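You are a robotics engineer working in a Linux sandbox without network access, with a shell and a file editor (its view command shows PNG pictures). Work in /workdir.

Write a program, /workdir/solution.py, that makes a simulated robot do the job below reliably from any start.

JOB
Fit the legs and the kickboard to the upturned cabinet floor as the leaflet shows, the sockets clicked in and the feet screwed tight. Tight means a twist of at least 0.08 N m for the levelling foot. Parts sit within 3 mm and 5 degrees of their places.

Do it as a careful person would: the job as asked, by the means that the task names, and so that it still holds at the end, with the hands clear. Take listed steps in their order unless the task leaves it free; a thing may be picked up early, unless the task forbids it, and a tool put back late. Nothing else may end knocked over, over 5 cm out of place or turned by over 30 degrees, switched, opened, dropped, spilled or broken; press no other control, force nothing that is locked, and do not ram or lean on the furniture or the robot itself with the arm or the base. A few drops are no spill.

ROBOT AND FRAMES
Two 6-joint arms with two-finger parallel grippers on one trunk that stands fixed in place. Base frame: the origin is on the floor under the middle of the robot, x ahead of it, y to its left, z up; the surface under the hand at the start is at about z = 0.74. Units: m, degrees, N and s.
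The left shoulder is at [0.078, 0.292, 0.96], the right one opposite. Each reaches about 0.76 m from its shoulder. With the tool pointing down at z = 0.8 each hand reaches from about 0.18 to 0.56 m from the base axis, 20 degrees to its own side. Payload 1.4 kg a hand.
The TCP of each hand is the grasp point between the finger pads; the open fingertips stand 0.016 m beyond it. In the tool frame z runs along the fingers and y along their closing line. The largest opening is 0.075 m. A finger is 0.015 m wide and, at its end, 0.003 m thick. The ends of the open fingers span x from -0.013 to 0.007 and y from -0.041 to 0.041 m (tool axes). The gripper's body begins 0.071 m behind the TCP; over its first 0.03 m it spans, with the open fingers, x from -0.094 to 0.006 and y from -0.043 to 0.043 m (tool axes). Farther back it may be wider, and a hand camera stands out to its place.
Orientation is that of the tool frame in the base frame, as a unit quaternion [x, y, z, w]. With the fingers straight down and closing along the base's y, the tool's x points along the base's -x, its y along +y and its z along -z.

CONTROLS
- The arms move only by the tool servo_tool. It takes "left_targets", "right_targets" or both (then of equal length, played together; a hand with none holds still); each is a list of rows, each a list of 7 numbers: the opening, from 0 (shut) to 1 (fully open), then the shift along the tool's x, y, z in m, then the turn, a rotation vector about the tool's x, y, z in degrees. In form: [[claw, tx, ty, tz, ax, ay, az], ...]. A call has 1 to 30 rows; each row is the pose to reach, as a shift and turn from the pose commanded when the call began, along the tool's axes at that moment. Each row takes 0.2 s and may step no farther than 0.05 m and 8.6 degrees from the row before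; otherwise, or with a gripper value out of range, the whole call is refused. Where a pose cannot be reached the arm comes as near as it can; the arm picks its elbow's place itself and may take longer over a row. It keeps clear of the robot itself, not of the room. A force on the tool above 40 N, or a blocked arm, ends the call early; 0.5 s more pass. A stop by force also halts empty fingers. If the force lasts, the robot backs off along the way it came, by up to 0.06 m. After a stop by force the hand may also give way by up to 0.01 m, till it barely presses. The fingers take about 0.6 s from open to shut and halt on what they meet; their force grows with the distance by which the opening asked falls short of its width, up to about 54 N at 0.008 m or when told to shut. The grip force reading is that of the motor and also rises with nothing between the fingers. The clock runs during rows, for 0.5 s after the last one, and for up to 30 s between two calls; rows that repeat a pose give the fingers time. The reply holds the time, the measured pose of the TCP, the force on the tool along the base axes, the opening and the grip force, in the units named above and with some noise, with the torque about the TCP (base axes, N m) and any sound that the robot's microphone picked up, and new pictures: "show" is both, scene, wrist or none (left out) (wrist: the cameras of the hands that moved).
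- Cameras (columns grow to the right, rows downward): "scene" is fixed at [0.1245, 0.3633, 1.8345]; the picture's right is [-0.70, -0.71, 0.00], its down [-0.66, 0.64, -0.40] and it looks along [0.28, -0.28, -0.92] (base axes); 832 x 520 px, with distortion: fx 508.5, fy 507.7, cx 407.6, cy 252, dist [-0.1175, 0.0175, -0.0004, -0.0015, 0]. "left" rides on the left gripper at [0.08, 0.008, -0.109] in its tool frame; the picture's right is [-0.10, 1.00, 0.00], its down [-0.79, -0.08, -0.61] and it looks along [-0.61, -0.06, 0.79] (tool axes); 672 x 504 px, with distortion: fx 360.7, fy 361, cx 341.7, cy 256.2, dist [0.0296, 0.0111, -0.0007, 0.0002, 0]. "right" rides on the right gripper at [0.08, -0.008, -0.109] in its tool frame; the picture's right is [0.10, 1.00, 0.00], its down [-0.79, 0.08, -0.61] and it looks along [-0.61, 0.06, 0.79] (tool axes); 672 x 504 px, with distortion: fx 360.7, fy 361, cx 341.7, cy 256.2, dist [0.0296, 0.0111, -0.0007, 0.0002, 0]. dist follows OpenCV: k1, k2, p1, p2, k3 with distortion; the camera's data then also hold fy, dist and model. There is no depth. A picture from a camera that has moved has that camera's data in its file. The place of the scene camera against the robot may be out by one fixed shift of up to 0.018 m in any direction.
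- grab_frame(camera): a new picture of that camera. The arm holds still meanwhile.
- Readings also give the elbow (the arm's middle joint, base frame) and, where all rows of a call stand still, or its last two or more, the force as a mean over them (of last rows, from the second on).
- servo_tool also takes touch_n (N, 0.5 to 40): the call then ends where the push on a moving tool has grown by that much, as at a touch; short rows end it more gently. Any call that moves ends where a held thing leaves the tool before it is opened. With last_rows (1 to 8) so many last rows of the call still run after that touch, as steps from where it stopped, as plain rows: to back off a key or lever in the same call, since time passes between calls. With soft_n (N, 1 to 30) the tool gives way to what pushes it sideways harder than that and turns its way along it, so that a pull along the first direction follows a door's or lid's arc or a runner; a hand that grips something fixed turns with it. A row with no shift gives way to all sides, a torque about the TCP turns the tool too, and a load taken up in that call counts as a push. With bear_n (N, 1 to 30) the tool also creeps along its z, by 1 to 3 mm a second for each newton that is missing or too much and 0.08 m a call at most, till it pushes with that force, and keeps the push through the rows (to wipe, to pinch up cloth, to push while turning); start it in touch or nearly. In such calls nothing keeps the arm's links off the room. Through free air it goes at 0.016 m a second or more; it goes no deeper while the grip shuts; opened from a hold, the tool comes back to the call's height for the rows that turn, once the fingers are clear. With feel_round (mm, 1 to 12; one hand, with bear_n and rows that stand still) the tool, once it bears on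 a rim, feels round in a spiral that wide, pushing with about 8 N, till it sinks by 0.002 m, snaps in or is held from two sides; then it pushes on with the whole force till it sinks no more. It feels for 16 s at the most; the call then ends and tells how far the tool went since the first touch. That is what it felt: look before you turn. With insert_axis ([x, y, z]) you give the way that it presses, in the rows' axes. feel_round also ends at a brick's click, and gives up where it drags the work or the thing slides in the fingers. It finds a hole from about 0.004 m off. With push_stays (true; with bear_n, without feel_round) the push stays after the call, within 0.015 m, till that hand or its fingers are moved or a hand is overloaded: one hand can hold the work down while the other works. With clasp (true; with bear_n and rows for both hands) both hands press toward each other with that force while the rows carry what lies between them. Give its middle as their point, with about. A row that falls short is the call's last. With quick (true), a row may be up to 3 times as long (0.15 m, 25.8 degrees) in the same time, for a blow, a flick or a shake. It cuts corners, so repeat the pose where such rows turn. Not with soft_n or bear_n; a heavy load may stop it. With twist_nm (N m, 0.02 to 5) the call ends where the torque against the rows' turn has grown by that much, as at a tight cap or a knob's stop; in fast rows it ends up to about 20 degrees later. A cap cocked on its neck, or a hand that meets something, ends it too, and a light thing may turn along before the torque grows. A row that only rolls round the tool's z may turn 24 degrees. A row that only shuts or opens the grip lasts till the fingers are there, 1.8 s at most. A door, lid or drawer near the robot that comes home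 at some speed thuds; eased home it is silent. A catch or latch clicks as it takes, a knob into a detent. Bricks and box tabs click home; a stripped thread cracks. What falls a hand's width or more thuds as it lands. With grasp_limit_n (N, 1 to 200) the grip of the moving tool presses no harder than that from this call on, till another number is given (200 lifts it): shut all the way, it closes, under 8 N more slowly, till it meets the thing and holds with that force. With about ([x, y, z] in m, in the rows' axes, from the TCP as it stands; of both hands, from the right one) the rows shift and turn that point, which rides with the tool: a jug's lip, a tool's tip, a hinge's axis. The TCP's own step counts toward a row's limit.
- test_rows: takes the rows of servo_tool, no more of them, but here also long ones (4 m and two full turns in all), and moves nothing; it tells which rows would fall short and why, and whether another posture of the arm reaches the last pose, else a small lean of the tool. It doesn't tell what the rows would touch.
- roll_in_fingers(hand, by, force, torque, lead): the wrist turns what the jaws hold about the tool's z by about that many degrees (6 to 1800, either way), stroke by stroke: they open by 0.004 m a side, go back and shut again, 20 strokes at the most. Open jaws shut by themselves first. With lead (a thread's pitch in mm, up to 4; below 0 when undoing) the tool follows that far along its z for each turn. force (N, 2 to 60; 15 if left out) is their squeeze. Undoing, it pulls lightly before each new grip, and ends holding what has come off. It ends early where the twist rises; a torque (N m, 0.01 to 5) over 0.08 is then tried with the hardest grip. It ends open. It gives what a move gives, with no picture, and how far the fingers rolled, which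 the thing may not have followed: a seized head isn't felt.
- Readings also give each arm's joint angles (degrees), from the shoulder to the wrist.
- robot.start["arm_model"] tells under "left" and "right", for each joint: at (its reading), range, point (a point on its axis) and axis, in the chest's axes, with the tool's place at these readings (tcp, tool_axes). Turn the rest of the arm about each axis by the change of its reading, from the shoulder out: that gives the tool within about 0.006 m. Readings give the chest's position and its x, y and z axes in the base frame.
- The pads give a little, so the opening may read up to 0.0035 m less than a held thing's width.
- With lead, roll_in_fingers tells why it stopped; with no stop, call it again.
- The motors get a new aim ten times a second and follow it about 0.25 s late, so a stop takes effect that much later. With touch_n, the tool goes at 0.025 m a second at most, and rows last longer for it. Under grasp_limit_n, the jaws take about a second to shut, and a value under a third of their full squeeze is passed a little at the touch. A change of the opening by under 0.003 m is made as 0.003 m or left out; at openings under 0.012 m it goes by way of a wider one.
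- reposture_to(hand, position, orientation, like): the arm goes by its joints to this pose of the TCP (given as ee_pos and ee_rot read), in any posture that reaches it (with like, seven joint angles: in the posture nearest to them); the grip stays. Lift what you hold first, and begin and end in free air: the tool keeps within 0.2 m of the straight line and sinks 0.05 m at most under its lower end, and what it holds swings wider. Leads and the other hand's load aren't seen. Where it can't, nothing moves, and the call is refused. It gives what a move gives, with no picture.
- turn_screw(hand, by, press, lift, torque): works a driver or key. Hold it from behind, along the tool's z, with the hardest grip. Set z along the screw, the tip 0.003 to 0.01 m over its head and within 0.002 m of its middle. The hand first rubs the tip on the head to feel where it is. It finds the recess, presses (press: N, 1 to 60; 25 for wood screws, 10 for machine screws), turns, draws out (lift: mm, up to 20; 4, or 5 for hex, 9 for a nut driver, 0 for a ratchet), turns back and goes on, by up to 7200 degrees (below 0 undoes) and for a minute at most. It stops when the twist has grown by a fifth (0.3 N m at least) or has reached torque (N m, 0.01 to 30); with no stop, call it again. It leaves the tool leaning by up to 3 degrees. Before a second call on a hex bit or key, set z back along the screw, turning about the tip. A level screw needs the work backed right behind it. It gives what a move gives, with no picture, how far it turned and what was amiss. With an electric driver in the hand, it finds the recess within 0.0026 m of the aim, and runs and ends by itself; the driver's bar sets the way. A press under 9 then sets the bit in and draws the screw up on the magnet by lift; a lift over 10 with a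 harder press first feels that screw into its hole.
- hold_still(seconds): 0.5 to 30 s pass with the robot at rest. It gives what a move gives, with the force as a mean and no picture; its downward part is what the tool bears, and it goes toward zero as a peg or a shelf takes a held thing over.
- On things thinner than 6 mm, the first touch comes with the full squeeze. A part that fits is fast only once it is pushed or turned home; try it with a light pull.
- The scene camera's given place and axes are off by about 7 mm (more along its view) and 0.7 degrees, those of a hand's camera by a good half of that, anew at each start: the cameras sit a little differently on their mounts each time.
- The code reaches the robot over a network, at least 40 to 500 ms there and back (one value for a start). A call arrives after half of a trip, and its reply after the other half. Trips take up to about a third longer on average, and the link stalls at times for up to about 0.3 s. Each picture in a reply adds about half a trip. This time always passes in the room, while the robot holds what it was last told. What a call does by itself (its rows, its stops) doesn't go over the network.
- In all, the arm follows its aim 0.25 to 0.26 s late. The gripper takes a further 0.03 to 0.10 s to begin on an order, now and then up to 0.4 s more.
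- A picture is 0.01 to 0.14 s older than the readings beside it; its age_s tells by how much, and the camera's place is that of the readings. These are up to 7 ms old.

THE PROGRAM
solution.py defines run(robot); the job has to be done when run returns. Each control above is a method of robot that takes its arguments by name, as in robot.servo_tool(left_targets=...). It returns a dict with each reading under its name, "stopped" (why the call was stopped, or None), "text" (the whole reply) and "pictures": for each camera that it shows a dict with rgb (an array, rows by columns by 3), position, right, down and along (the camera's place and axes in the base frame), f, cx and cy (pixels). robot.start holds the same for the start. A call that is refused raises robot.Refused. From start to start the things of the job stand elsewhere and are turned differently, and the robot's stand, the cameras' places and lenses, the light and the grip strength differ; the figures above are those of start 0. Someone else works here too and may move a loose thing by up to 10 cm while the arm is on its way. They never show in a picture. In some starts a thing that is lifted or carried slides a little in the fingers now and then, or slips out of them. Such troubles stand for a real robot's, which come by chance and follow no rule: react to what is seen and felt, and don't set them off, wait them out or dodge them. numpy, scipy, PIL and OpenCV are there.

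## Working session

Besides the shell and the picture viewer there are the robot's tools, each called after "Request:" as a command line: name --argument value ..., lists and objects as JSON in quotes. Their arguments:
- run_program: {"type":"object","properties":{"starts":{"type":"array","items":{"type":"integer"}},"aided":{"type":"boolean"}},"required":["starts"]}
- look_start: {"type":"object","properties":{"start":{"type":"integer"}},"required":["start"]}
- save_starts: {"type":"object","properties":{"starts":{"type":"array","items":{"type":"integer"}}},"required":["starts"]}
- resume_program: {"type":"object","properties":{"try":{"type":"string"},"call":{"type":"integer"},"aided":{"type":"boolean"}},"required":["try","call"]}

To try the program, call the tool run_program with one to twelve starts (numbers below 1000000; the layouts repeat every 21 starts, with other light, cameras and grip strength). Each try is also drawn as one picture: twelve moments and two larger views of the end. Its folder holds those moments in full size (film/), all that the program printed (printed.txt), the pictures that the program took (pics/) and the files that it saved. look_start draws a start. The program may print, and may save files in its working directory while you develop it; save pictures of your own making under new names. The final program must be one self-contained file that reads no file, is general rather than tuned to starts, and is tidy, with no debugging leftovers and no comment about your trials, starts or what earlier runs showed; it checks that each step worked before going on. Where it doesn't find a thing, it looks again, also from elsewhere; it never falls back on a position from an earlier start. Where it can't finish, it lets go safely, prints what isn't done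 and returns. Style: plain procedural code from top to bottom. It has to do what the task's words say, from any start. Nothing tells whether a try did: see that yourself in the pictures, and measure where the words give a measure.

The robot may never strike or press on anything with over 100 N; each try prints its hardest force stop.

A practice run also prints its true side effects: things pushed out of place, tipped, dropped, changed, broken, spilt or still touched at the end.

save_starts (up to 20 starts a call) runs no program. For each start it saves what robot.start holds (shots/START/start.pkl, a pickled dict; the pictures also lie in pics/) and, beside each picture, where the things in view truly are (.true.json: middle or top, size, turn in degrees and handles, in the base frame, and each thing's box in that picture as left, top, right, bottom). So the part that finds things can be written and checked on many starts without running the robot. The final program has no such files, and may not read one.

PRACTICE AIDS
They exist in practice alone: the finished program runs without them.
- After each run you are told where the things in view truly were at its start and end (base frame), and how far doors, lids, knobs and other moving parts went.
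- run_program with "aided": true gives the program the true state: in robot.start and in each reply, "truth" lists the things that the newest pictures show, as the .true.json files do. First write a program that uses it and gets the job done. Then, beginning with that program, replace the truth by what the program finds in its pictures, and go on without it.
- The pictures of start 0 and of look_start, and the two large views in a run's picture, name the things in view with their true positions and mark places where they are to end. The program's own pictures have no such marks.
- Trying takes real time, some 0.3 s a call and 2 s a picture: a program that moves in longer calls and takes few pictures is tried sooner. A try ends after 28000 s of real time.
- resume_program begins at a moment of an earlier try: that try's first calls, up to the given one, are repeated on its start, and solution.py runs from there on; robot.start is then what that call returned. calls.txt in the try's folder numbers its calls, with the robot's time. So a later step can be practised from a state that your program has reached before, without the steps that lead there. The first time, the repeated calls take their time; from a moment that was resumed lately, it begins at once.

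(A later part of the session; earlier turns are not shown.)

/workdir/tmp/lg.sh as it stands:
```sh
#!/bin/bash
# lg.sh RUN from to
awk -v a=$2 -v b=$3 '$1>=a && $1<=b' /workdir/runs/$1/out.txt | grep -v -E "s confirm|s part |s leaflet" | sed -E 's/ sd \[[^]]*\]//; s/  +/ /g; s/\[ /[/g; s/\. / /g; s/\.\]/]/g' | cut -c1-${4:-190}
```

```bash
cd /workdir && cat src/p65_handling.py src/p70_fitting.py
```

```text
# ---------------------------------------------------------------- taking parts up and putting them down

SURE = {"socket": 0.82, "leg": 0.82, "clip": 0.72, "foot": 0.72}


def measure(view, thing, slack, reaches=(22, 11, 5, 3, 2)):
    fit = fit_turned([view], thing, slack, reaches)
    dbg_fit("m", [view], [thing], drawn(thing), fit)  #D
    return fit


def standing(pose, height):
    return frame(rot_z(yaw_of(pose)), (*pose[:2, 3], height))


def sight_part(view, thing):
    """Where a view has a part that is at rest; one that hardly shows is taken to be as it was."""
    fit = measure(view, thing, slack_of(thing) * (2, 2, 2, 1, 1, 1))
    if fit["edges"] < 25:
        return thing["pose"]
    if fit["share"] < 0.52:
        raise RuntimeError("a %s isn't where it was" % thing["kind"])
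    return fit["pose"]


def holds(hand, kind):
    return abs(ARMS[hand]["opening"] + 0.001 - HOLDS[kind][0]) < (0.008 if kind == "foot" else 0.005)


def grasp(hand, kind, force):
    relax(hand, claw=0.0, rest=5, grasp_limit_n=force)
    dbg_arm("shut", hand)  #D
    if not holds(hand, kind):
        set_claw(hand, open_width(kind))
        raise RuntimeError("the fingers missed the %s" % kind)


def follow_up(planned, seen, kind):
    """The planned pose of a part, put where it is seen; a round one keeps its turn."""
    if kind in ("clip", "board"):
        return seen
    axis = np.cross(planned[:3, 2], seen[:3, 2])
    return frame(turn_of(axis) @ planned[:3, :3], seen[:3, 3])


def look_before(hand, thing, tool):
    """Go toward a part and look at it. Returns its pose as the camera has it."""
    kind = thing["kind"]
    if kind == "board":
        top = apply(thing["pose"], box((-0.15, 0.15), [0], [0.115]))
        q = best_lookout(hand, [[thing]], top)
    else:
        q = joints_for(hand, backed_off(tool, 0.05))
        q = q if leeway(q) > -2 * DEG else joints_for(hand, drawn_up(hand, tool, 0.04))
    reply = travel(hand, q, claw=open_width(kind) / WIDEST, rest=2, show="wrist")
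    view = hand_view(hand, reply)
    return sight_board(view, thing["pose"], False) if kind == "board" else sight_part(view, thing)


def look_again(hand, reply, thing):
    """The pose of a part between the fingers, if the camera shows it well; else as it was."""
    if thing["kind"] == "board":
        return thing["pose"]
    fit = measure(hand_view(hand, reply), thing, slack_of(thing) / 2, (10, 5, 3, 2))
    return fit["pose"] if fit["share"] > 0.75 and fit["count"] > 30 else thing["pose"]


def reach_round(hand, thing, planned, grip):
    """Line the open fingers up just over a part, and bring them down beside it."""
    kind = thing["kind"]
    tool = follow_up(planned, thing["pose"], kind) @ grip
    balls, backs = hand_balls(0.0), np.arange(0.012, 0.055, 0.004)[:, None]
    gap = distance_to(thing, apply(backed_off(tool, backs), balls[:, :3])) - balls[:, 3]
    back = backs[(gap[:-1].min(1) < 0.003).sum()]
    for allowed in (0.002, 0.003, 0.004):
        reply = run_in(hand, joints_for(hand, backed_off(tool, back)), show="wrist")
        thing["pose"] = look_again(hand, reply, thing)
        tool = follow_up(planned, thing["pose"], kind) @ grip
        dbg_arm("poised %.0f" % (back[0] / MM), hand, backed_off(tool, back))  #D
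        if abs((inverse(backed_off(tool, back)) @ tool_now(hand))[1, 3]) < allowed:
            break
    for allowed in (0.003, 0.004, 0.005):
        reply = unhindered(hand, glide(hand, tool, 0.12, rest=2, show="wrist"))
        thing["pose"] = look_again(hand, reply, thing)
        tool = follow_up(planned, thing["pose"], kind) @ grip
        dbg_arm("at grasp", hand, tool)  #D
        if np.linalg.norm((inverse(tool) @ tool_now(hand))[:3, 3] * (1, 0.6, 1)) < allowed:
            break


def pick(plan):
    """Take a part up, looking at it on the way down. Tells whether it was where the plan had it."""
    hand, thing, grip = plan["hand"], plan["thing"], plan["grip"]
    kind, planned, poses = thing["kind"], thing["pose"], takings(thing)
    taken = poses[pick_costs(hand, thing, poses, grip[None], WORLD["slack"])[:, 0].argmin()]
    park(other_hand(hand))
    seen = look_before(hand, thing, taken @ grip)
    thing["pose"] = frame(seen[:3, :3], (*seen[:2, 3], planned[2, 3]))
    change = step_between(planned, thing["pose"])
    turned = abs(wrap(change[5], 2 * np.pi / LIMITS[kind][0])) > 12 * DEG
    if np.linalg.norm(change[:3]) > 0.007 or tilt_of(inverse(planned) @ seen) > 7 * DEG or (
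            turned and kind != "foot" and not is_fallen(thing)):
        return False
    if kind == "board":
        seen = shifted(taken, change[:3])
        travel(hand, joints_for(hand, backed_off(seen @ grip, 0.04)))
    sighted = dict(thing, pose=seen)
    reach_round(hand, sighted, planned, grip)
    grasp(hand, kind, HOLDS[kind][4])
    held = inverse(tool_now(hand)) @ sighted["pose"]
    held[1, 3] -= apply(held, apply(grip, PAD))[1]
    ARMS[hand]["held"] = {"thing": thing, "grip": held}
    lift_clear(hand)
    return True


def drawn_up(hand, tool, rise):
    """A tool pose drawn up, or back where the arm doesn't reach so far."""
    poses = (shifted(tool, rise * UP), backed_off(tool, rise), shifted(tool, -rise * tool[:3, 2]),
             shifted(tool, rise / 2 * UP))
    return next((pose for pose in poses if leeway(joints_for(hand, pose)) > -3 * DEG), tool)


def raised(hand, rise):
    return drawn_up(hand, tool_now(hand), rise)


def lift_clear(hand):
    """Raise the held part until it is out of whatever it stood in or on."""
    skin = apply(part_now(hand), SKINS[ARMS[hand]["held"]["thing"]["kind"]])
    rises = np.arange(0.035, 0.1, 0.005)
    spare = np.min([distance_to(t, skin + rises[:, None, None] * UP).min(1) for t in obstacles()], 0)
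    unhindered(hand, glide(hand, raised(hand, rises[np.argmax(spare > 0.012)]), 0.2))


def part_now(hand):
    return tool_now(hand) @ ARMS[hand]["held"]["grip"]


def tool_for(hand, part):
    return part @ inverse(ARMS[hand]["held"]["grip"])


def over(pose, height):
    return shifted(pose, np.multiply.outer(height, UP))


def height_over(hand, pose):
    return part_now(hand)[2, 3] - pose[2, 3]


def measure_grip(view, search=True):
    """Find how the part sits in the fingers; it may have slid or swung. Tells if it was found."""
    held = ARMS[view["hand"]]["held"]
    kind, fits = held["thing"]["kind"], []
    slides = np.arange(0, 0.043 if kind == "leg" else 0.015, 0.007)
    for swing, slide in product((0, 10, -10, 20, -20), slides) if search else [(0, 0)]:
        pose = view["tool"] @ frame(rot_y(swing * DEG)) @ held["grip"]
        thing = {"kind": kind, "pose": shifted(pose, -slide * UP)}
        fits.append(measure(view, thing, np.r_[0.004, 0.004, 0.004, 0.04, 0.04, 0.05]))
        if fits[-1]["share"] > SURE[kind]:
            break
    fit = max(fits, key=lambda fit: fit["share"])
    found = fit["share"] > SURE[kind] - 0.2 * search
    if found:
        held["grip"] = inverse(view["tool"]) @ fit["pose"]
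    return found


def showing_place(hand, part):
    """A posture near to that pose of the held part, where its outline shows best."""
    held = ARMS[hand]["held"]
    shifts = np.vstack([prism(circle(0.06, 10), 0, 0.015), prism(circle(0.03, 5), 0.02, 0.05)])
    postures = joints_for(hand, tool_for(hand, shifted(part, shifts)))
    scores = np.minimum(room(hand, postures) - 0.012, np.minimum(leeway(postures) + 2 * DEG, 0))
    for k in np.nonzero(scores == 0)[0]:
        view = view_from(hand, postures[k])
        thing = {"kind": held["thing"]["kind"], "pose": view["tool"] @ held["grip"]}
        channels = visible_edges(view, [thing], drawn(), 10)[2]
        scores[k] = (1 / (channels ** 2).sum(1)).sum() * (1 - 4 * shifts[k, 2])
    return postures[scores.argmax()]


def show_part(hand, near):
    """Measure the held part near a pose."""
    kind = ARMS[hand]["held"]["thing"]["kind"]
    view = hand_view(hand, travel(hand, showing_place(hand, near), rest=2, show="wrist"))
    if not holds(hand, kind) or not measure_grip(view):
        raise RuntimeError("the %s isn't in the fingers as it was" % kind)


def lower(hand, pose, height, force, side=0.0, step=0.002, **options):
    """Take the held part down to a height over a pose, with a push of that force."""
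    kind, start = ARMS[hand]["held"]["thing"]["kind"], height_over(hand, pose)
    heights = np.linspace(start, height, int(abs(start - height) / step) + 3)[1:]
    postures = joints_for(hand, tool_for(hand, over(pose, heights)))
    load = jacobian(hand, postures[-1], pose[:3, 3])[:3].T @ (side - force * UP)
    reply = follow(hand, postures, load=load, rest=2, **options)
    dbg_part("lower %.0f %s" % (height / MM, force), hand, pose)  #D
    if not holds(hand, kind):
        raise RuntimeError("the %s has left the fingers" % kind)
    return reply


def let_go(hand):
    """Open without strain on the part, and draw the hand up. Returns the view from there."""
    thing = ARMS[hand]["held"]["thing"]
    thing["pose"], ARMS[hand]["held"] = part_now(hand), None
    relax(hand)
    goal = raised(hand, 0.045)
    set_claw(hand, open_width(thing["kind"]))
    dbg_arm("open", hand)  #D
    return hand_view(hand, unhindered(hand, glide(hand, goal, rest=2, show="wrist")))


def best_rest(hand, wanted=None):
    """The wanted pose for putting the held part down, unless another suits the grip far better."""
    held = ARMS[hand]["held"]
    poses = rest_poses(dict(held["thing"], pose=part_now(hand)))
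    poses = poses if wanted is None else np.concatenate([wanted[None], poses])
    costs = pick_costs(hand, held["thing"], poses, inverse(held["grip"])[None], 1.0)[:, 0]
    if wanted is not None:
        costs += 0.3 * np.linalg.norm(poses - wanted, axis=(1, 2)) ** 0.5
    if not np.isfinite(costs.min(initial=np.inf)):
        raise RuntimeError("there is no place to put the %s down" % held["thing"]["kind"])
    return poses[costs.argmin()]


def put_down(hand, wanted=None):
    """Set the held part down, to take it anew."""
    thing = ARMS[hand]["held"]["thing"]
    pose = best_rest(hand, wanted)
    if thing["kind"] == "board":
        show_board(hand, over(pose, 0.05), [])
    else:
        show_part(hand, over(pose, 0.04))
    pose = best_rest(hand, pose)
    travel(hand, joints_for(hand, tool_for(hand, over(pose, 0.025))), 0.6)
    run_in(hand, joints_for(hand, tool_for(hand, over(pose, 0.006))))
    for height in (-0.001, -0.003, -0.005):
        if height > -0.004 or height_over(hand, pose) > 0.001:
            lower(hand, pose, height, 0)
    view = let_go(hand)
    thing["pose"] = frame(pose[:3, :3], (*thing["pose"][:2, 3], pose[2, 3]))
    if thing["kind"] == "board":
        seen = sight_board(hand_view(other_hand(hand)), thing["pose"], False)
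    else:
        seen = sight_part(view, thing)
    thing["pose"] = frame(seen[:3, :3], (*seen[:2, 3], pose[2, 3]))


# ---------------------------------------------------------------- fitting the small parts

THREAD = 0.012
PITCH = 0.004
# Per part: the heights over home and the pushes by which it goes down, once it has entered.
WAYS_DOWN = {"socket": [(-0.0005, force) for force in (8, 16, 22, 28, 33)],
             "leg": [(0.002, 0), (-0.001, 4)],
             "clip": [(0.055, 0), (0.04, 0), (0.022, 0), (0.005, 0), (-0.001, 4)],
             "foot": [(THREAD + 0.008, 0), (THREAD + 0.002, 0), (THREAD - 0.002, 0)]}


def fitted(kind, seat):
    return next((t for t in things_of(kind) if t.get("seat") == seat), None)


def floor_near(view, seat, others):
    """The floor's pose as a view has it, weighted toward one seat."""
    things = floor_things(WORLD["floor"]["pose"])
    things.insert(0, things.pop(seat + 1))
    things += [t for t in obstacles() if "seat" in t and t["kind"] in ("socket", "leg")]
    others = drawn(WORLD["floor"], *things) + others
    fit = fit_edges([view], things, others, np.r_[0.006, 0.006, 0.002, 0.005, 0.005, 0.02],
                    (10, 5, 3, 2))
    dbg_fit("floor", [view], things, others, fit)  #D
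    if fit["share"] < 0.55 or fit["count"] < 25:
        raise RuntimeError("the cabinet floor isn't where it was")
    move_floor(standing(fit["pose"], FLOOR_TOP) @ frame(place=-SEATS[seat]))
    return fit["pose"] @ frame(place=-SEATS[seat])


def sight_home(view, seat, target):
    """The held part's fitted pose as a view has it; target gives it in the floor's frame."""
    held = ARMS[view["hand"]]["held"]
    held["thing"]["pose"] = view["tool"] @ held["grip"]
    return floor_near(view, seat, [held["thing"]]) @ target


def best_target(hand, seat):
    """The held part's fitted pose in the floor's frame, turned as suits the grip."""
    held = ARMS[hand]["held"]
    kind = held["thing"]["kind"]
    costs = seat_costs(hand, held["thing"], seat, inverse(held["grip"])[None], 1.0)[:, 0]
    if not np.isfinite(costs.min()):
        raise RuntimeError("the %s can't be fitted as it is held" % kind)
    return home_of(kind, seat, turns_of(kind)[costs.argmin()])


def line_up(hand, seat):
    """Measure the held part beside its seat and bring it over that. Returns its target."""
    rim = FITS[ARMS[hand]["held"]["thing"]["kind"]][1]
    show_part(hand, over(WORLD["floor"]["pose"] @ best_target(hand, seat), rim + 0.018))
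    target = best_target(hand, seat)
    waiting = tool_for(hand, over(WORLD["floor"]["pose"] @ target, rim + 0.016))
    if leeway(joints_for(hand, waiting)) > -4 * DEG:
        travel(hand, joints_for(hand, waiting), 0.6)
    return target


def hover(hand, seat, target, home):
    """Bring the held part to just over the rim. Returns its fitted pose and whether it is true.

    The second joint alone lets the part down the last bit, so the part waits on that joint's arc.
    """
    kind = ARMS[hand]["held"]["thing"]["kind"]
    rim = over(home, FITS[kind][1])
    drop = jacobian(hand, joints_for(hand, tool_for(hand, rim)), rim[:3, 3])[:3, 1]
    drop /= -drop[2]
    reply = run_in(hand, joints_for(hand, tool_for(hand, shifted(rim, -0.005 * drop))), show="wrist")
    for trims in range(5):
        view = hand_view(hand, reply)
        if kind == "socket":
            measure_grip(view, False)
        home = sight_home(view, seat, target)
        place = part_now(hand)[:3, 3]
        miss = place - over(home, FITS[kind][1])[:3, 3]
        height, miss = miss[2], miss + miss[2] * drop
        dbg("hover", kind, trims, height / MM, (miss / MM).round(1))  #D
        if height < 0.013 and np.linalg.norm(miss) < FITS[kind][2]:
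            return home, True
        if trims == 4 or not 0.0005 < height < 0.013 or np.linalg.norm(miss) > 0.008:
            return home, False
        reply = trim(hand, place, miss, show="wrist")


def let_down(hand, rim):
    """Lower the held part to just under a rim, by the second joint alone."""
    goal = posture(hand)
    goal[1] -= (height_over(hand, rim) + 0.002) / jacobian(hand, goal, rim[:3, 3])[2, 1]
    for more in (0.2, 0.7, 1.2):
        follow(hand, np.linspace(posture(hand), goal + (0, more * DEG, 0, 0, 0, 0), 5)[1:])
        dbg_part("dropped", hand, rim)  #D
        if height_over(hand, rim) < 0.0005:
            return


def enter(hand, seat, target):
    """Let the held part down on its seat until it sinks in. Returns its fitted pose, if it does."""
    kind = ARMS[hand]["held"]["thing"]["kind"]
    rim, depth = FITS[kind][1], 0.005 if kind == "socket" else 0.008
    home = WORLD["floor"]["pose"] @ target
    for attempt in range(4):
        home, true = hover(hand, seat, target, home)
        if not true:
            continue
        let_down(hand, over(home, rim))
        view = hand_view(hand, lower(hand, home, rim - depth, 0, show="wrist"))
        home = sight_home(view, seat, target)
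        miss = apply(inverse(over(home, rim)), part_now(hand)[:3, 3])
        dbg_part("landed %d" % attempt, hand, over(home, rim))  #D
        aside = np.hypot(*miss[:2])
        if (miss[2] < -0.4 * depth and aside < 0.003) or (kind == "socket" and aside < 0.0008):
            return home
    return None


def push_home(hand, seat, target, home):
    """Take a part that has entered all the way down. Tells whether it got there."""
    kind = ARMS[hand]["held"]["thing"]["kind"]
    WORLD["sounds"] = ""
    for height, force in WAYS_DOWN[kind]:
        lower(hand, home, height, force)
        if kind == "socket" and "snap" in WORLD["sounds"]:
            return True
        if height_over(hand, home) > height + 0.012:
            return False
    for _ in range(3):
        view = hand_view(hand, relax(hand, show="wrist"))
        measure_grip(view, False)
        home = sight_home(view, seat, target)
        miss = step_between(over(home, THREAD * (kind == "foot")), part_now(hand))
        dbg("pushed", kind, mmd(miss))  #D
        square = kind != "clip" or abs(miss[5]) < 2 * DEG
        if square and miss[2] < (0.0012 if kind == "socket" else 0.004):
            return True
        lower(hand, home, *WAYS_DOWN[kind][-1])
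    return False


def seated_pose(kind, seat, pose):
    """A part's pose on its seat, if a measured pose in the floor's frame is about that."""
    keyed = kind in ("socket", "leg")
    home = home_of(kind, seat, yaw_of(pose) - keyed * wrap(yaw_of(pose), np.pi / 2))
    miss, thread = pose[:3, 3] - home[:3, 3], THREAD * (kind == "foot")
    dbg("seated?", kind, mmd(step_between(home, pose)), yaw_of(pose) / DEG)  #D
    proud = {"socket": 0.005 if "snap" in WORLD["sounds"] else 0.0025,
             "foot": THREAD + 0.007}.get(kind, 0.005)
    if np.hypot(*miss[:2]) > 0.005 or tilt_of(pose) > 6 * DEG or miss[2] > proud:
        return None
    if kind == "clip" and abs(yaw_of(pose)) > 4 * DEG:
        return None
    return WORLD["floor"]["pose"] @ over(home, np.clip(miss[2], 0, thread))


def fit_part(hand, seat):
    """Fit the held part, and see that it stays."""
    thing = ARMS[hand]["held"]["thing"]
    kind = thing["kind"]
    for _ in range(4):
        target = line_up(hand, seat)
        home = enter(hand, seat, target)
        if home is not None and push_home(hand, seat, target, home):
            break
        rise = FITS[kind][1] + 0.018 - height_over(hand, WORLD["floor"]["pose"] @ target)
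        unhindered(hand, glide(hand, raised(hand, max(rise, 0.005)), 0.2))
    else:
        raise RuntimeError("the %s doesn't go into its place" % kind)
    view = let_go(hand)
    floor = floor_near(view, seat, [])
    thing["pose"] = over(floor @ target, THREAD * (kind == "foot"))
    fit = measure(view, thing, spread(3, 3), (10, 5, 3, 2))
    pose = seated_pose(kind, seat, inverse(floor) @ fit["pose"])
    dbg_truth(kind, thing["pose"][:2, 3])  #D
    if fit["share"] < 0.5 or pose is None:
        raise RuntimeError("the %s hasn't stayed in its place" % kind)
    thing.update(seat=seat, pose=pose)


# ---------------------------------------------------------------- screwing the feet in

KNOB = 0.055


def widest_stroke(hand, top, things):
    """Tool turns for the widest clockwise stroke about a foot, with as little pitch as will do."""
    bearing = bearing_of(hand, top)
    best, most = [], 0
    for pitch in np.arange(0, 42, 4) * DEG:
        turns = hand_turn(bearing + np.arange(78, -79, -6) * DEG, pitch)
        costs = strain(hand, frame(turns, top) @ frame(place=-PAD), WIDEST, things, 0.012, most=0.4)
        labels, count = ndimage.label(costs < 0.5)
        for label in range(1, count + 1):
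            worth = (1 - costs[labels == label]).sum() * np.exp(-pitch / (45 * DEG))
            if worth > most:
                best, most = turns[labels == label], worth
    return most, hand, best


def sight_foot(view, foot):
    """Measure how far a foot has yet to go in."""
    seat = foot["seat"]
    fit = measure(view, foot, np.r_[0.003, 0.003, 0.003, 0.02, 0.02, 0.3], (14, 6, 3, 2))
    if fit["share"] < 0.5:
        raise RuntimeError("a foot isn't where it was")
    home = WORLD["floor"]["pose"] @ home_of("foot", seat)
    height = fit["pose"][2, 3] - home[2, 3]
    foot["pose"] = over(standing(fit["pose"], home[2, 3]), np.clip(height, 0, THREAD))
    dbg("foot height", height / MM)  #D
    dbg_truth("foot", home[:2, 3])  #D
    return height


def resists(hand, top):
    """Twist the held foot a little further with the hardest grip. Tells whether it stays behind."""
    set_claw(hand, 0.0, 6, grasp_limit_n=200)
    goal = frame(rot_z(-4 * DEG), top) @ shifted(tool_now(hand), -top)
    follow(hand, joints_for(hand, goal), rest=3)
    short = step_between(goal, tool_now(hand))[5]
    dbg_arm("twist", hand, goal)  #D
    relax(hand)
    return short > 1.5 * DEG


def screw_tight(foot):
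    """Turn a foot in by its knob, stroke by stroke, until it is down and tight."""
    top = apply(foot["pose"], KNOB * UP)
    things = obstacles(foot, fitted("leg", foot["seat"]))
    _, hand, turns = max((widest_stroke(hand, top - THREAD * UP, things) for hand in HANDS),
                         key=lambda stroke: stroke[0])
    if len(turns) < 5:
        raise RuntimeError("no hand has room to turn a foot")
    dbg("STROKE", hand, len(turns), np.arccos(-turns[0][2, 2]) / DEG)  #D
    park(other_hand(hand))
    reached = len(turns) // 2
    above = drawn_up(hand, frame(turns[reached], top) @ frame(place=-PAD), 0.03)
    reply = travel(hand, joints_for(hand, above), claw=1.0, rest=2, show="wrist")
    sight_foot(hand_view(hand, reply), foot)
    unhindered(hand, glide(hand, frame(turns[reached], apply(foot["pose"], KNOB * UP))
                           @ frame(place=-PAD)))
    for _ in range(int(1500 / (6 * len(turns) - 12)) + 4):
        tools = frame(turns, apply(foot["pose"], KNOB * UP)) @ frame(place=-PAD)
        reply = follow(hand, joints_for(hand, tools[reached::-1]), rest=2, show="wrist")
        height = sight_foot(hand_view(hand, unhindered(hand, reply)), foot)
        grasp(hand, "foot", 15)
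        sink = np.minimum(PITCH * np.arange(len(turns)) / 60, max(height, 0))
        reply = follow(hand, joints_for(hand, over(tools, -sink)), rest=2, twist_nm=0.15)
        dbg_arm("turned", hand, tools[-1])  #D
        reached = int((turns * tool_now(hand)[:3, :3]).sum((1, 2)).argmax())
        foot["pose"] = over(foot["pose"], -sink[reached])
        if height - sink[reached] < (0.005 if reply["stopped"] else 0.002):
            foot["tight"] = resists(hand, apply(foot["pose"], KNOB * UP))
        set_claw(hand, WIDEST)
        if foot.get("tight"):
            unhindered(hand, glide(hand, raised(hand, 0.03)))
            foot["pose"] = WORLD["floor"]["pose"] @ home_of("foot", foot["seat"])
            return
    raise RuntimeError("a foot doesn't get tight")
```

```bash
cd /workdir && cat src/p80_board.py src/p90_run.py; cat build.py; cat hooks.py
```

```text
# ---------------------------------------------------------------- the kickboard

RAILS = np.array([(-0.115, -0.01, 0.022), (0.115, -0.01, 0.022)])


def best_lookout(hand, groups, points):
    """A clear posture from which the camera measures groups of things best at these points."""
    postures = lookouts(hand, points.mean(0), (0.2, 0.45), 4000)
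    postures = postures[room(hand, postures) > 0.04][:50]
    doubts = []
    for q in postures:
        view, doubt = view_from(hand, q), 0.0
        for group in groups:
            others = drawn(*sum(groups, []), WORLD["floor"]) + sum(
                (other for other in groups if other is not group), [])
            edges, normals, _ = visible_edges(view, group, others, 4, 8.0)
            rows = edge_rows(view, edges, normals, points.mean(0))
            spreads = np.linalg.inv(rows.T @ rows + np.diag(spread(20, 5) ** -2))
            for point in points - points.mean(0):
                carry = np.c_[np.eye(3), np.cross(point, np.eye(3))]
                doubt += np.trace(carry @ spreads @ carry.T)
        doubts.append(doubt)
    if not doubts:
        raise RuntimeError("the %s camera has no place to look from" % hand)
    dbg("lookout", len(doubts), np.sqrt(np.sort(doubts)[:3] / len(points)) / MM)  #D
    return postures[np.argmin(doubts)]


def floor_group():
    return floor_things(WORLD["floor"]["pose"]) + [
        t for t in obstacles() if "seat" in t and t["kind"] in ("socket", "leg")]


def sight_board(view, pose, with_floor):
    """The board's pose as a view has it; with the floor in view too, it is set against that."""
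    board = {"kind": "board", "pose": pose}
    fits = []
    for sag in (0, 4, -4, 8, -8):
        fits.append(measure(view, dict(board, pose=pose @ frame(rot_y(sag * DEG))), spread(10, 4)))
        if fits[-1]["share"] > 0.68:
            break
    fit = max(fits, key=lambda fit: fit["share"])
    if fit["share"] < 0.5:
        raise RuntimeError("the board isn't where it should be")
    if not with_floor:
        return fit["pose"]
    floor = floor_near(view, 2, [dict(board, pose=fit["pose"])])
    return WORLD["floor"]["pose"] @ inverse(floor) @ fit["pose"]


def watch_board(hand, with_floor=True):
    """Measure the held board with the other hand's camera."""
    if not holds(hand, "board"):
        raise RuntimeError("the board has left the fingers")
    pose = sight_board(hand_view(other_hand(hand)), part_now(hand), with_floor)
    ARMS[hand]["held"]["grip"] = inverse(tool_now(hand)) @ pose


def show_board(hand, pose, groups):
    """Carry the board to a pose, and have the other hand's camera watch it."""
    park(other_hand(hand))
    travel(hand, joints_for(hand, tool_for(hand, pose)), 0.4)
    board = {"kind": "board", "pose": part_now(hand)}
    lookout = best_lookout(other_hand(hand), [[board]] + groups, apply(pose, RAILS))
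    travel(other_hand(hand), lookout, rest=2)
    watch_board(hand, bool(groups))


def rail_misses(pose, target):
    """How far each of the board's rails is from its place, in the floor's axes."""
    return apply(inverse(WORLD["floor"]["pose"]) @ pose, RAILS) - apply(target, RAILS)


def slide_on(hand, target):
    """Lean the board on the clips' heads and let its rails down over them. Tells if both went."""
    for _ in range(6):
        waiting = WORLD["floor"]["pose"] @ shifted(target, (0, 0.005, FITS["board"][1]))
        run_in(hand, joints_for(hand, tool_for(hand, waiting)))
        watch_board(hand)
        miss = rail_misses(part_now(hand), target)
        dbg("waiting", (miss / MM).round(1).tolist())  #D
        if abs(miss[:, 0].mean()) < 0.002 and np.ptp(miss[:, 1:], axis=0).max() < 0.004:
            break
    for height, push in ((0.028, 0), (0.022, 0), (0.016, 0), (0.011, 0), (0.005, 0), (-0.001, 2)):
        floor = WORLD["floor"]["pose"]
        lower(hand, floor @ target, height, push, -1.5 * floor[:3, 1] * (height > 0.01), 0.001)
        watch_board(hand)
        miss = rail_misses(part_now(hand), target)
        dbg("sliding", height / MM, (miss / MM).round(1).tolist())  #D
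        if miss[:, 2].max() > max(height + 0.007, 0.016):
            return False
    return miss[:, 2].max() < 0.004 and np.abs(miss[:, 1]).max() < 0.0055


def fit_board(hand):
    """Slide the held board down on the clips, and see that it stays."""
    board, target = ARMS[hand]["held"]["thing"], best_target(hand, 0)
    show_board(hand, WORLD["floor"]["pose"] @ shifted(target, (0, 0.02, 0.045)), [floor_group()])
    for _ in range(5):
        if slide_on(hand, target):
            break
        lower(hand, WORLD["floor"]["pose"] @ target, FITS["board"][1] + 0.006, 0)
        watch_board(hand)
    else:
        raise RuntimeError("the board doesn't go down on the clips")
    let_go(hand)
    pose, board["pose"] = board["pose"], shifted(board["pose"], -UP)
    board["pose"] = sight_board(hand_view(other_hand(hand)), pose, True)
    dbg("board", (rail_misses(board["pose"], target) / MM).round(1).tolist())  #D
    if np.abs(rail_misses(board["pose"], target)).max() > 0.004:
        raise RuntimeError("the board hasn't stayed in its place")
    board["seat"] = 0


# ---------------------------------------------------------------- the job

STEPS = {"socket": (0, 1, 2, 3), "leg": (0, 1, 2, 3), "clip": (2, 3), "foot": (0, 1, 2, 3),
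         "board": (0,)}


def glance():
    """Take the floor's place from the first pictures, if they show it."""
    for hand in HANDS:
        view = hand_view(hand, WORLD["reply"])
        fit = None if WORLD["floor"] else sight_floor(view)
        if fit:
            know_floor(view, fit)


def take_stock():
    """Calibrate the arms, if they aren't yet, and find all things anew."""
    for hand in HANDS:
        if not ARMS[hand]["calibrated"]:
            park(other_hand(hand))
            calibration_tour(hand)
    survey()


def free_seats(kind):
    return [seat for seat in STEPS[kind] if not fitted(kind, seat)]


def loose_feet():
    return [foot for foot in things_of("foot") if "seat" in foot and not foot.get("tight")]


def next_step():
    """Do the next thing that the leaflet asks for."""
    WORLD["plan"] = {}
    if loose_feet():
        screw_tight(loose_feet()[0])
        return
    kind = next(kind for kind in STEPS if free_seats(kind))
    plan = next_move(kind, free_seats(kind))
    dbg_plan(plan)  #D
    WORLD["plan"] = plan
    if not pick(plan):
        return
    if plan["seat"] is None:
        put_down(plan["hand"], plan["pose"])
    elif kind == "board":
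        fit_board(plan["hand"])
    else:
        fit_part(plan["hand"], plan["seat"])


def set_aside(hand):
    """Put down what the hand still holds: in a good place, or else straight below."""
    kind = ARMS[hand]["held"]["thing"]["kind"]
    try:
        lift_clear(hand)
        put_down(hand)
    except RuntimeError:
        if ARMS[hand]["held"] and holds(hand, kind):
            lowest = apply(part_now(hand), corners(kind))[:, 2].min()
            glide(hand, shifted(tool_now(hand), (TABLE - lowest) * UP), 0.2, touch_n=4)


def empty_hands():
    for hand, arm in ARMS.items():
        if arm["held"] and holds(hand, arm["held"]["thing"]["kind"]):
            set_aside(hand)
        arm["held"] = None
        if arm["claw"] < 0.5:
            set_claw(hand, min(max(arm["opening"] + 0.02, 0.045), WIDEST))
            glide(hand, raised(hand, 0.04))


def undone():
    missing = ["%d x %s not fitted" % (len(free_seats(kind)), kind) for kind in STEPS if free_seats(kind)]
    return missing + ["a foot not tight"] * len(loose_feet())


def run(robot):
    begin(robot)
    glance()
    dbg_resume(robot)  #D
    troubles = 0
    for _ in range(90):
        try:
            if not WORLD["known"]:
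                empty_hands()
                take_stock()
            dbg_state("step")  #D
            next_step()
        except (RuntimeError, robot.Refused) as trouble:
            print("Trouble: %s." % trouble)
            dbg("TROUBLE", trouble)  #D
            WORLD["failed"] += [tool_now(hand) for hand in HANDS]
            WORLD["known"], troubles = False, troubles + 1
        if troubles > 12 or not undone():
            break
    try:
        empty_hands()
        for hand in HANDS:
            park(hand)
    except (RuntimeError, robot.Refused) as trouble:
        print("The hands aren't clear: %s." % trouble)
    print("Not done: " + ", ".join(undone()) + "." if undone() else "All parts are fitted.")
import sys,glob,re,pickle,base64
# build.py release | build.py dev [extra.py ..] [RUN:CALL]
src=''.join(open(f).read() for f in sorted(glob.glob('/workdir/src/p*.py')))
if sys.argv[1]=='release':
    src=''.join(l for l in src.splitlines(True) if not l.rstrip().endswith('#D')).rstrip()+'\n'
else:
    src+='\n'+open('/workdir/hooks.py').read()
    for a in sys.argv[2:]:
        if a.startswith('W:'):
            _,w,n=a.split(':'); src+='\n_STATE=(%d,%r)\n'%(int(n),base64.b64encode(open(f'/workdir/tmp/world{w}.pkl','rb').read()))
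        elif ':' in a:
            run,n=a.split(':'); f=open(f'/workdir/runs/{run}/log.pkl','rb')
            while True:
                l=pickle.load(f)
                if l[0]=='state' and l[1]==int(n): break
            src+='\n_STATE=(%d,%r)\n'%(l[1],base64.b64encode(l[2]))
        else: src+='\n'+open(a).read()
    src+='\nrun=_logged(run)\n'
compile(src,'solution.py','exec'); open('/workdir/solution.py','w').write(src); print(len(src.splitlines()),'lines')
import pickle as _pk, time as _time, traceback as _tb, os as _os
np.set_printoptions(suppress=True,linewidth=250,precision=2)
cv2.setNumThreads(1)
_OUT=open('out.txt','w'); _LOG=open('log.pkl','wb'); _N=[0,0]; _os.makedirs('fits',exist_ok=True)
def dbg(*a):
    _OUT.write('%d %.0fs '%(_N[0],WORLD['reply']['clock'])+' '.join('%g'%round(x,2) if isinstance(x,float) else str(x) for x in a)+'\n'); _OUT.flush()
def mmd(step): return np.r_[np.asarray(step[:3])/MM,np.asarray(step[3:])/DEG].round(1)
_KNOWN=('_ee_pos','_ee_rot','_wrist_force','_mean force','_wrist_torque','_opening','_grasp_force','_joint angles','_elbow',' z of')
class _Proxy:
    def __init__(s,r):
        s.r=r; s.start=r.start; s.Refused=r.Refused
        _pk.dump(('start',{a:({c:{x:y for x,y in p.items() if x!='rgb'} for c,p in b.items()} if a=='pictures' else b) for a,b in r.start.items()}),_LOG)
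    def __getattr__(s,name):
        def f(**k):
            r=getattr(s.r,name)(**k); _N[0]+=1
            for c,p in r.get('pictures',{}).items(): p['call']=(_N[0],c)
            slim={a:({c:{x:y for x,y in p.items() if x!='rgb'} for c,p in b.items()} if a=='pictures' else b) for a,b in r.items()}
            _pk.dump(('call',_N[0],name,k,slim),_LOG); _LOG.flush()
            ex={a:b for a,b in r.items() if not a.endswith(_KNOWN) and a not in ('text','clock','truth','pictures','chest position','chest axes','stops so far') and b is not None}
            if ex: dbg('!',name,ex)
            return r
        return f
_make_view=make_view
def make_view(picture,pose,white):
    v=_make_view(picture,pose,white); v['call']=picture.get('call'); v['white']=np.array(white); return v
def slim_view(v): return {k:x for k,x in v.items() if k!='rgb'}
def _draw(view,things,others,size=300):
    pts,n,c=visible_edges(view,list(things),list(others),2,2.0); U=project(view,pts)
    im=(255*np.clip(view['rgb']*.85,0,1)**.6).astype(np.uint8)
    m=project(view,apply(things[0]['pose'],np.vstack([p['points'] for p in SHAPES[things[0]['kind']]]))); m=np.clip(m,0,im.shape[1::-1]); lo,hi=m.min(0),m.max(0); c=(lo+hi)/2; half=max(hi-lo)/2+15
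    if half>150: size*=2
    scale=size/2/half; o=c-half
    im=cv2.warpAffine(im,np.array([[scale,0,-o[0]*scale],[0,scale,-o[1]*scale]]),(size,size),flags=cv2.INTER_CUBIC)
    for u in (U-o)*scale: cv2.circle(im,(int(u[0]*16),int(u[1]*16)),10,(255,0,0),-1,cv2.LINE_AA,4)
    return np.ascontiguousarray(im[::-1,::-1]) if view.get('hand') else im
def dbg_fit(tag,views,things,others,fit):
    ch=fit['pose']@inverse(things[0]['pose']); placed=[{'kind':t['kind'],'pose':ch@t['pose']} for t in things]
    sd=np.sqrt(np.diag(np.linalg.inv(fit['info']+np.diag(spread(50,20)**-2.))))
    dbg('fit',tag,things[0]['kind'],'%.2f'%fit['share'],fit['count'],'d',mmd(step_between(things[0]['pose'],fit['pose'])),'sd',mmd(sd),'at',(fit['pose'][:3,3]/MM).round(1),'%.1f'%(yaw_of(fit['pose'])/DEG),'%.1f'%(tilt_of(fit['pose'])/DEG))
    _pk.dump(('fit',_N[0],tag,[slim_view(v) for v in views],[dict(t) for t in things],[dict(t) for t in others],fit),_LOG); _LOG.flush()
    _N[1]+=1; im=_draw(views[-1],placed,others); cv2.putText(im,'%d %s %.2f'%(_N[0],tag,fit['share']),(3,14),0,.45,(255,255,0),1)
    cv2.imwrite('fits/%04d_%03d_%s_%s.jpg'%(_N[0],_N[1],tag,things[0]['kind']),im[...,::-1])
def dbg_arm(tag,hand,goal=None):
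    a=ARMS[hand]; r=WORLD['reply']; T=tool_now(hand)
    dbg(tag,hand[0],'tcp',(T[:3,3]/MM).round(1),*(['err',mmd(step_between(goal,T))] if goal is not None else []),'lag',((a['aim']-a['q'])/DEG).round(1),'F',np.round(r.get(hand+'_mean force',r[hand+'_wrist_force']),1),'T',r[hand+'_wrist_torque'],'o',round(a['opening']/MM,1),r[hand+'_grasp_force'])
def dbg_state(tag=''):
    arms={h:dict(a,picture={k:v for k,v in a['picture'].items() if k!='rgb'}) for h,a in ARMS.items()}
    _pk.dump(('state',_N[0],_pk.dumps(({k:v for k,v in WORLD.items() if k not in ('robot','reply','views')},arms,STANCE)),tag),_LOG); _LOG.flush(); dbg('STATE',tag)
_STATE=None
def restore(robot):
    import base64
    w,a,st=_pk.loads(base64.b64decode(_STATE[1])); _N[0]=_STATE[0]; WORLD.update(w,robot=robot,reply=robot.start,views=[]); ARMS.update(a); STANCE.update(st)
    for x in ARMS.values(): x['picture']['rgb']=np.zeros((504,672,3),np.uint8)
    dbg('RESUMED')
def _logged(run):
    def wrapped(robot):
        t=_time.process_time()
        try: run(_Proxy(robot))
        except Exception: _OUT.write(_tb.format_exc()); print('CRASH',_tb.format_exc()[-100:])
        dbg_state(); _OUT.write('cpu %.0f s\n'%(_time.process_time()-t)); _OUT.flush()
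    return wrapped
_KINDS={'cabinet leg':'leg','leg socket':'socket','levelling foot':'foot','plinth clip':'clip','cabinet floor':'floor','green kickboard':'board'}
def truth_things(reply):
    out=[]
    tr=reply['truth']
    for t in tr:
        k=_KINDS.get(t['name'])
        if not k: continue
        T=frame(rot_z(t['yaw']*DEG),[*t['centre'][:2],t['foot_top_z'][0]])
        if k=='floor': T[2,3]=.756
        if k=='board': T=T@frame(place=(0,.0045,0))
        if k=='clip': T=T@frame(place=(0,-.0115,0))
        out.append({'kind':k,'pose':T,'tilt':t['tilt']})
    return out
def dbg_truth(kind,near,reply=None):
    r=reply or WORLD['reply']
    if 'truth' not in r: return
    c=[t for t in r['truth'] if _KINDS.get(t['name'])==kind]
    if c:
        t=min(c,key=lambda t:np.linalg.norm(np.array(t['centre'][:2])-near[:2])); dbg('   truth',kind,t['centre'],t['foot_top_z'],'yaw',t['yaw'],'tilt',t['tilt'])
def dbg_part(tag,hand,T):
    a=ARMS[hand]; r=WORLD['reply']
    dbg(tag,'err',*mmd(step_between(T,part_now(hand))),'lag',*((a['aim']-a['q'])/DEG).round(1),'F',*np.round(r.get(hand+'_mean force',r[hand+'_wrist_force']),0),'T',*r[hand+'_wrist_torque'])
def dbg_views(views):
    _pk.dump(('views',_N[0],[slim_view(v) for v in views]),_LOG); _LOG.flush()
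def dbg_world():
    dbg('WORLD',' '.join('%s%s%s'%(t['kind'],(middle_of(t)/MM).round().astype(int).tolist(),'' if tilt_of(t['pose'])<.1 else 't%.0f'%(tilt_of(t['pose'])/DEG)) for t in WORLD['things'] if 'seat' not in t))
def dbg_plan(p):
    t=p['thing']; T=t['pose']@p['grip']
    dbg('PLAN',t['kind'],(middle_of(t)/MM).round(),'tilt %.0f'%(tilt_of(t['pose'])/DEG),p['hand'],'seat',p['seat'],'slant %.0f'%(np.arccos(-T[2,2])/DEG),'pad',(apply(p['grip'],PAD)/MM).round(),(joints_for(p['hand'],T)/DEG).round(),*([] if p['seat'] is not None else ['to',(p['pose'][:3,3]/MM).round(),'tilt %.0f'%(tilt_of(p['pose'])/DEG)]))
def dbg_resume(robot):
    if _STATE: restore(robot)
```

```bash
cd /workdir && cp -r src tmp/src_ctx10 && ls runs | tail -14; grep -n "TROUBLE" runs/033_start*/out.txt | cut -c1-150; grep -n "hover foot\|landed\|dropped" runs/033_start11/out.txt | tail -60 | cut -c1-170 | head -40
```

```text
032_start3
032_start9
033_start10
033_start11
033_start13
033_start14
033_start15
033_start16
033_start17
033_start20
033_start4
033_start5
033_start6
033_start8
runs/033_start10/out.txt:43:55 217s TROUBLE a socket isn't where it was
runs/033_start10/out.txt:329:293 827s TROUBLE a clip isn't where it was
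runs/033_start10/out.txt:349:316 912s TROUBLE a clip isn't where it was
runs/033_start11/out.txt:593:294 840s TROUBLE a clip isn't where it was
runs/033_start11/out.txt:831:494 1326s TROUBLE the foot doesn't go into its place
runs/033_start11/out.txt:1917:573 1664s TROUBLE a leg isn't to be found
runs/033_start11/out.txt:2642:658 2076s TROUBLE a leg isn't where it was
runs/033_start11/out.txt:3295:722 2391s TROUBLE a leg isn't where it was
runs/033_start11/out.txt:3956:791 2730s TROUBLE a leg isn't where it was
runs/033_start11/out.txt:4633:866 3082s TROUBLE the leg isn't in the fingers as it was
runs/033_start11/out.txt:5756:940 3443s TROUBLE the right arm was stopped: stopped in row 16 (right hand): the held thing left the tool; the commanded
runs/033_start11/out.txt:6685:1013 3789s TROUBLE the fingers missed the leg
runs/033_start11/out.txt:7631:1076 4116s TROUBLE no hand can take a leg to its place
runs/033_start11/out.txt:8600:1142 4427s TROUBLE no hand can take a leg to its place
runs/033_start11/out.txt:9588:1201 4737s TROUBLE no hand can take a leg to its place
runs/033_start11/out.txt:10494:1316 5231s TROUBLE a leg isn't where it was
runs/033_start13/out.txt:569:257 839s TROUBLE a leg isn't to be found
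runs/033_start4/out.txt:376:283 740s TROUBLE the fingers missed the clip
runs/033_start5/out.txt:858:522 1346s TROUBLE a foot isn't where it was
runs/033_start5/out.txt:1098:754 1973s TROUBLE the board hasn't stayed in its place
runs/033_start6/out.txt:71:76 250s TROUBLE the socket hasn't stayed in its place
runs/033_start8/out.txt:45:56 204s TROUBLE a socket isn't where it was
runs/033_start8/out.txt:448:391 1088s TROUBLE a foot isn't where it was
694:393 1115s hover foot 2 6.86 [-0.9 -0.2  0. ]
695:394 1117s dropped err 0.5 0.9 5.4 -0.2 0.6 0.1 lag -0.2 2.9 0.2 -1.1 0.8 0.6 F -7 -3 6 T -0.01 -0.01 0.05
696:395 1119s dropped err 0.6 1 5.1 -0.2 0.7 0.1 lag -0.2 3.3 0.2 -1 0.8 0.6 F -5 -2 8 T -0.03 0.01 0.05
697:396 1121s dropped err 1.1 1.3 5 -0.3 0.9 0 lag -0.1 3.4 0.8 -1.3 0.8 0.6 F -6 -2 8 T -0.05 -0.02 0.02
700:397 1123s landed 0 err 1 0.4 6.4 0.2 -0.4 -0 lag -0.2 2.1 2.8 -4 1.2 0.5 F 2 2 14 T -0.12 0.09 0.1
702:399 1128s hover foot 0 6.16 [ 0.4 -1.9  0. ]
703:400 1130s dropped err 1.6 -1 5.6 0.1 -0.1 0 lag 0.3 3.1 0.2 -1.2 0.7 0.6 F -4 -3 6 T -0.02 0.04 0.06
704:401 1132s dropped err 1.7 -0.9 5.2 0.1 -0.1 0 lag 0.2 3.6 0.1 -1 0.7 0.6 F -4 -3 8 T -0.07 0.03 0.02
705:402 1134s dropped err 3.2 0.1 5.5 -0.1 0.3 0.1 lag 0.2 3.1 0 -0.3 0.7 0.6 F -6 -4 5 T -0.01 -0.03 0.06
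708:403 1136s landed 1 err 1.7 0.1 5.8 -0.3 -0.9 0 lag 0.3 2.5 2.6 -3.9 0.6 0.8 F 3 1 15 T -0.14 0.11 0.01
710:405 1141s hover foot 0 6.55 [-0.  -0.1  0. ]
711:406 1143s dropped err 1.5 0.9 5.8 -0.3 0 0 lag 0.3 3 0.6 -1.4 0.7 0.7 F -6 -3 6 T -0.05 -0.02 0.03
712:407 1145s dropped err 1.5 1.3 5.6 -0.4 0 0.1 lag 0.2 3.5 1.1 -2 0.7 0.7 F -2 -1 10 T -0.11 0.08 0.08
713:408 1146s dropped err 1.7 1.4 5.1 -0.4 -0 0.1 lag 0.2 3.9 1.1 -1.9 0.6 0.7 F -4 -4 10 T -0.1 0.04 0.05
716:409 1149s landed 2 err 1.3 0.6 6.2 0.2 -1 0 lag -0.5 2.9 2.3 -3.6 -1.1 -0.5 F 1 2 15 T -0.3 0.1 -0.07
718:411 1154s hover foot 0 6.97 [-0.4 -0.4  0. ]
719:412 1156s dropped err 1.3 0.8 6 -0.1 0.1 -0.1 lag 0.2 3.2 0.6 -1.5 0.6 0.6 F -6 -4 7 T -0.07 0.02 0.05
720:413 1158s dropped err 1.9 0.7 5.7 -0.3 0.2 -0 lag 0.2 3.3 1.1 -1.7 0.6 0.7 F -6 -4 7 T -0.03 0.01 0.06
721:414 1159s dropped err 1.9 0.9 5.5 -0.3 0.3 -0 lag 0.2 3.8 1.7 -2.4 0.5 0.7 F -4 -3 11 T -0.11 0.03 0.03
724:415 1162s landed 3 err 0.9 0.5 6.3 0.3 -1.1 -0.1 lag 0.2 3.1 2.2 -3.6 -1 0.5 F 2 1 16 T -0.32 0.04 -0.01
741:420 1174s hover foot 0 6.09 [ 0.7 -0.4  0. ]
742:421 1176s dropped err 2.2 0.8 5.3 0.2 0.6 0.1 lag 0.3 3.1 0.6 -1.4 0.7 0.7 F -5 -3 8 T -0.05 0 0.08
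743:422 1178s dropped err 2.7 1.3 5 0.2 0.5 0.2 lag 0.2 3.6 0.5 0.5 0.6 0.7 F -4 -3 7 T 0.03 -0.08 0.08
744:423 1180s dropped err 2.8 0.8 4.8 0.3 0.5 0.1 lag 0.3 4 0.5 0.5 0.7 0.7 F -6 -4 8 T 0.03 -0.13 0.04
747:424 1183s landed 0 err 0.6 1.2 6.5 -0.1 -1 -0 lag 0.3 2.8 2.6 -3.8 0.8 0.9 F 2 1 15 T -0.17 0.14 0.09
749:426 1188s hover foot 0 6.45 [-3.3 -0.   0. ]
751:428 1191s hover foot 1 6.35 [-3. -0.  0.]
753:430 1195s hover foot 2 6.59 [-2.6 -0.1  0. ]
755:432 1199s hover foot 3 6.74 [-2.6  0.1  0. ]
757:434 1203s hover foot 4 6.92 [-2.6  0.3  0. ]
759:436 1207s hover foot 0 6.66 [ 2.7 -0.7  0. ]
761:438 1211s hover foot 1 6.81 [ 2.4 -0.7  0. ]
763:440 1215s hover foot 2 6.62 [ 2.5 -0.5  0. ]
765:442 1219s hover foot 3 6.26 [ 2.4 -0.   0. ]
767:444 1223s hover foot 4 6.03 [2.6 0.2 0. ]
769:446 1227s hover foot 0 6.12 [3.3 0.2 0. ]
771:448 1231s hover foot 1 5.99 [3.2 0.3 0. ]
773:450 1235s hover foot 2 6.42 [2.6 0.  0. ]
775:452 1239s hover foot 3 6.4 [2.  0.5 0. ]
777:454 1243s hover foot 4 6.62 [1.7 0.4 0. ]
```

```bash
cd /workdir && bash tmp/lg.sh 033_start5 745 762 190
```

```text
745 1963s lower 11 0 err 0.5 1.6 9.2 0.3 0 0.2 lag 0.4 0.3 0.3 0.9 -2.9 -0.1 F 4 0 -2 T 0.17 -0.1 0.11
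746 1963s ! grab_frame {'taken': ''}
746 1963s fit m board 0.76 112 d [-0.2 -0.9 2.3 -0 -0.2 0 ] at [469.3 70.2 767.5] -91.2 0.3
746 1963s fit floor holes 0.97 415 d [-0 -0 1.4 0.1 -0.2 0 ] at [425.3 185.7 757.4] -91.5 0.2
746 1963s sliding 11 [[-0.6, -0.1, 10.4], [-0.6, 0.9, 9.9]]
747 1965s lower 5 0 err 0.7 0.4 4.8 0 -0.2 0.2 lag 0.2 0.5 -0.3 -1.1 -1.7 -0.8 F 2 0 -1 T 0.14 0.03 0.07
748 1965s ! grab_frame {'taken': ''}
748 1965s fit m board 0.81 123 d [-0.6 -2.3 2.1 -0.1 -0.5 -0.2] at [469 67.6 762.9] -91.4 0.6
748 1965s fit floor holes 0.97 413 d [0.1 -0.1 1.5 0.1 -0.2 -0 ] at [425.5 185.6 757.5] -91.5 0.2
748 1965s sliding 5 [[1.7, -0.3, 5.2], [1.7, 0.0, 5.7]]
749 1968s lower -1 2 err -0.8 1.8 -0.7 0.1 0.2 0.2 lag -0.3 1 0.3 -1.5 -1.3 -0.6 F -2 -0 3 T 0.34 0.04 0.07
750 1968s ! grab_frame {'taken': ''}
750 1968s fit m board 0.69 104 d [-2.5 -7.2 5.1 -0.4 -1.6 -0.7] at [465.7 64 760.4] -92.0 1.4
750 1968s fit floor holes 0.97 425 d [0.2 0.1 1.5 0.1 -0.2 0 ] at [425.6 185.6 757.5] -91.5 0.2
750 1968s sliding -1 [[5.3, -2.7, 1.9], [5.3, -4.9, 3.7]]
752 1972s open l tcp [467.5 82.7 868 ] lag [-0.3 0.7 0.1 -0.6 -0.9 -0.3] F [0.1 -0.2 -0 ] T [0.0, 0.0, -0.01] o 44.8 0.1
754 1973s ! grab_frame {'taken': ''}
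754 1973s fit m board 0.69 101 d [-0.3 0.1 1.4 0.2 -0 0 ] at [465.4 64.1 760.4] -92.0 1.3
754 1973s fit floor holes 0.97 418 d [-0.1 -0.1 1.8 0.1 -0.2 -0 ] at [425.5 185.5 757.8] -91.5 0.2
754 1973s board [[5.1, -2.9, 1.7], [5.1, -4.9, 3.4]]
754 1973s TROUBLE the board hasn't stayed in its place
```

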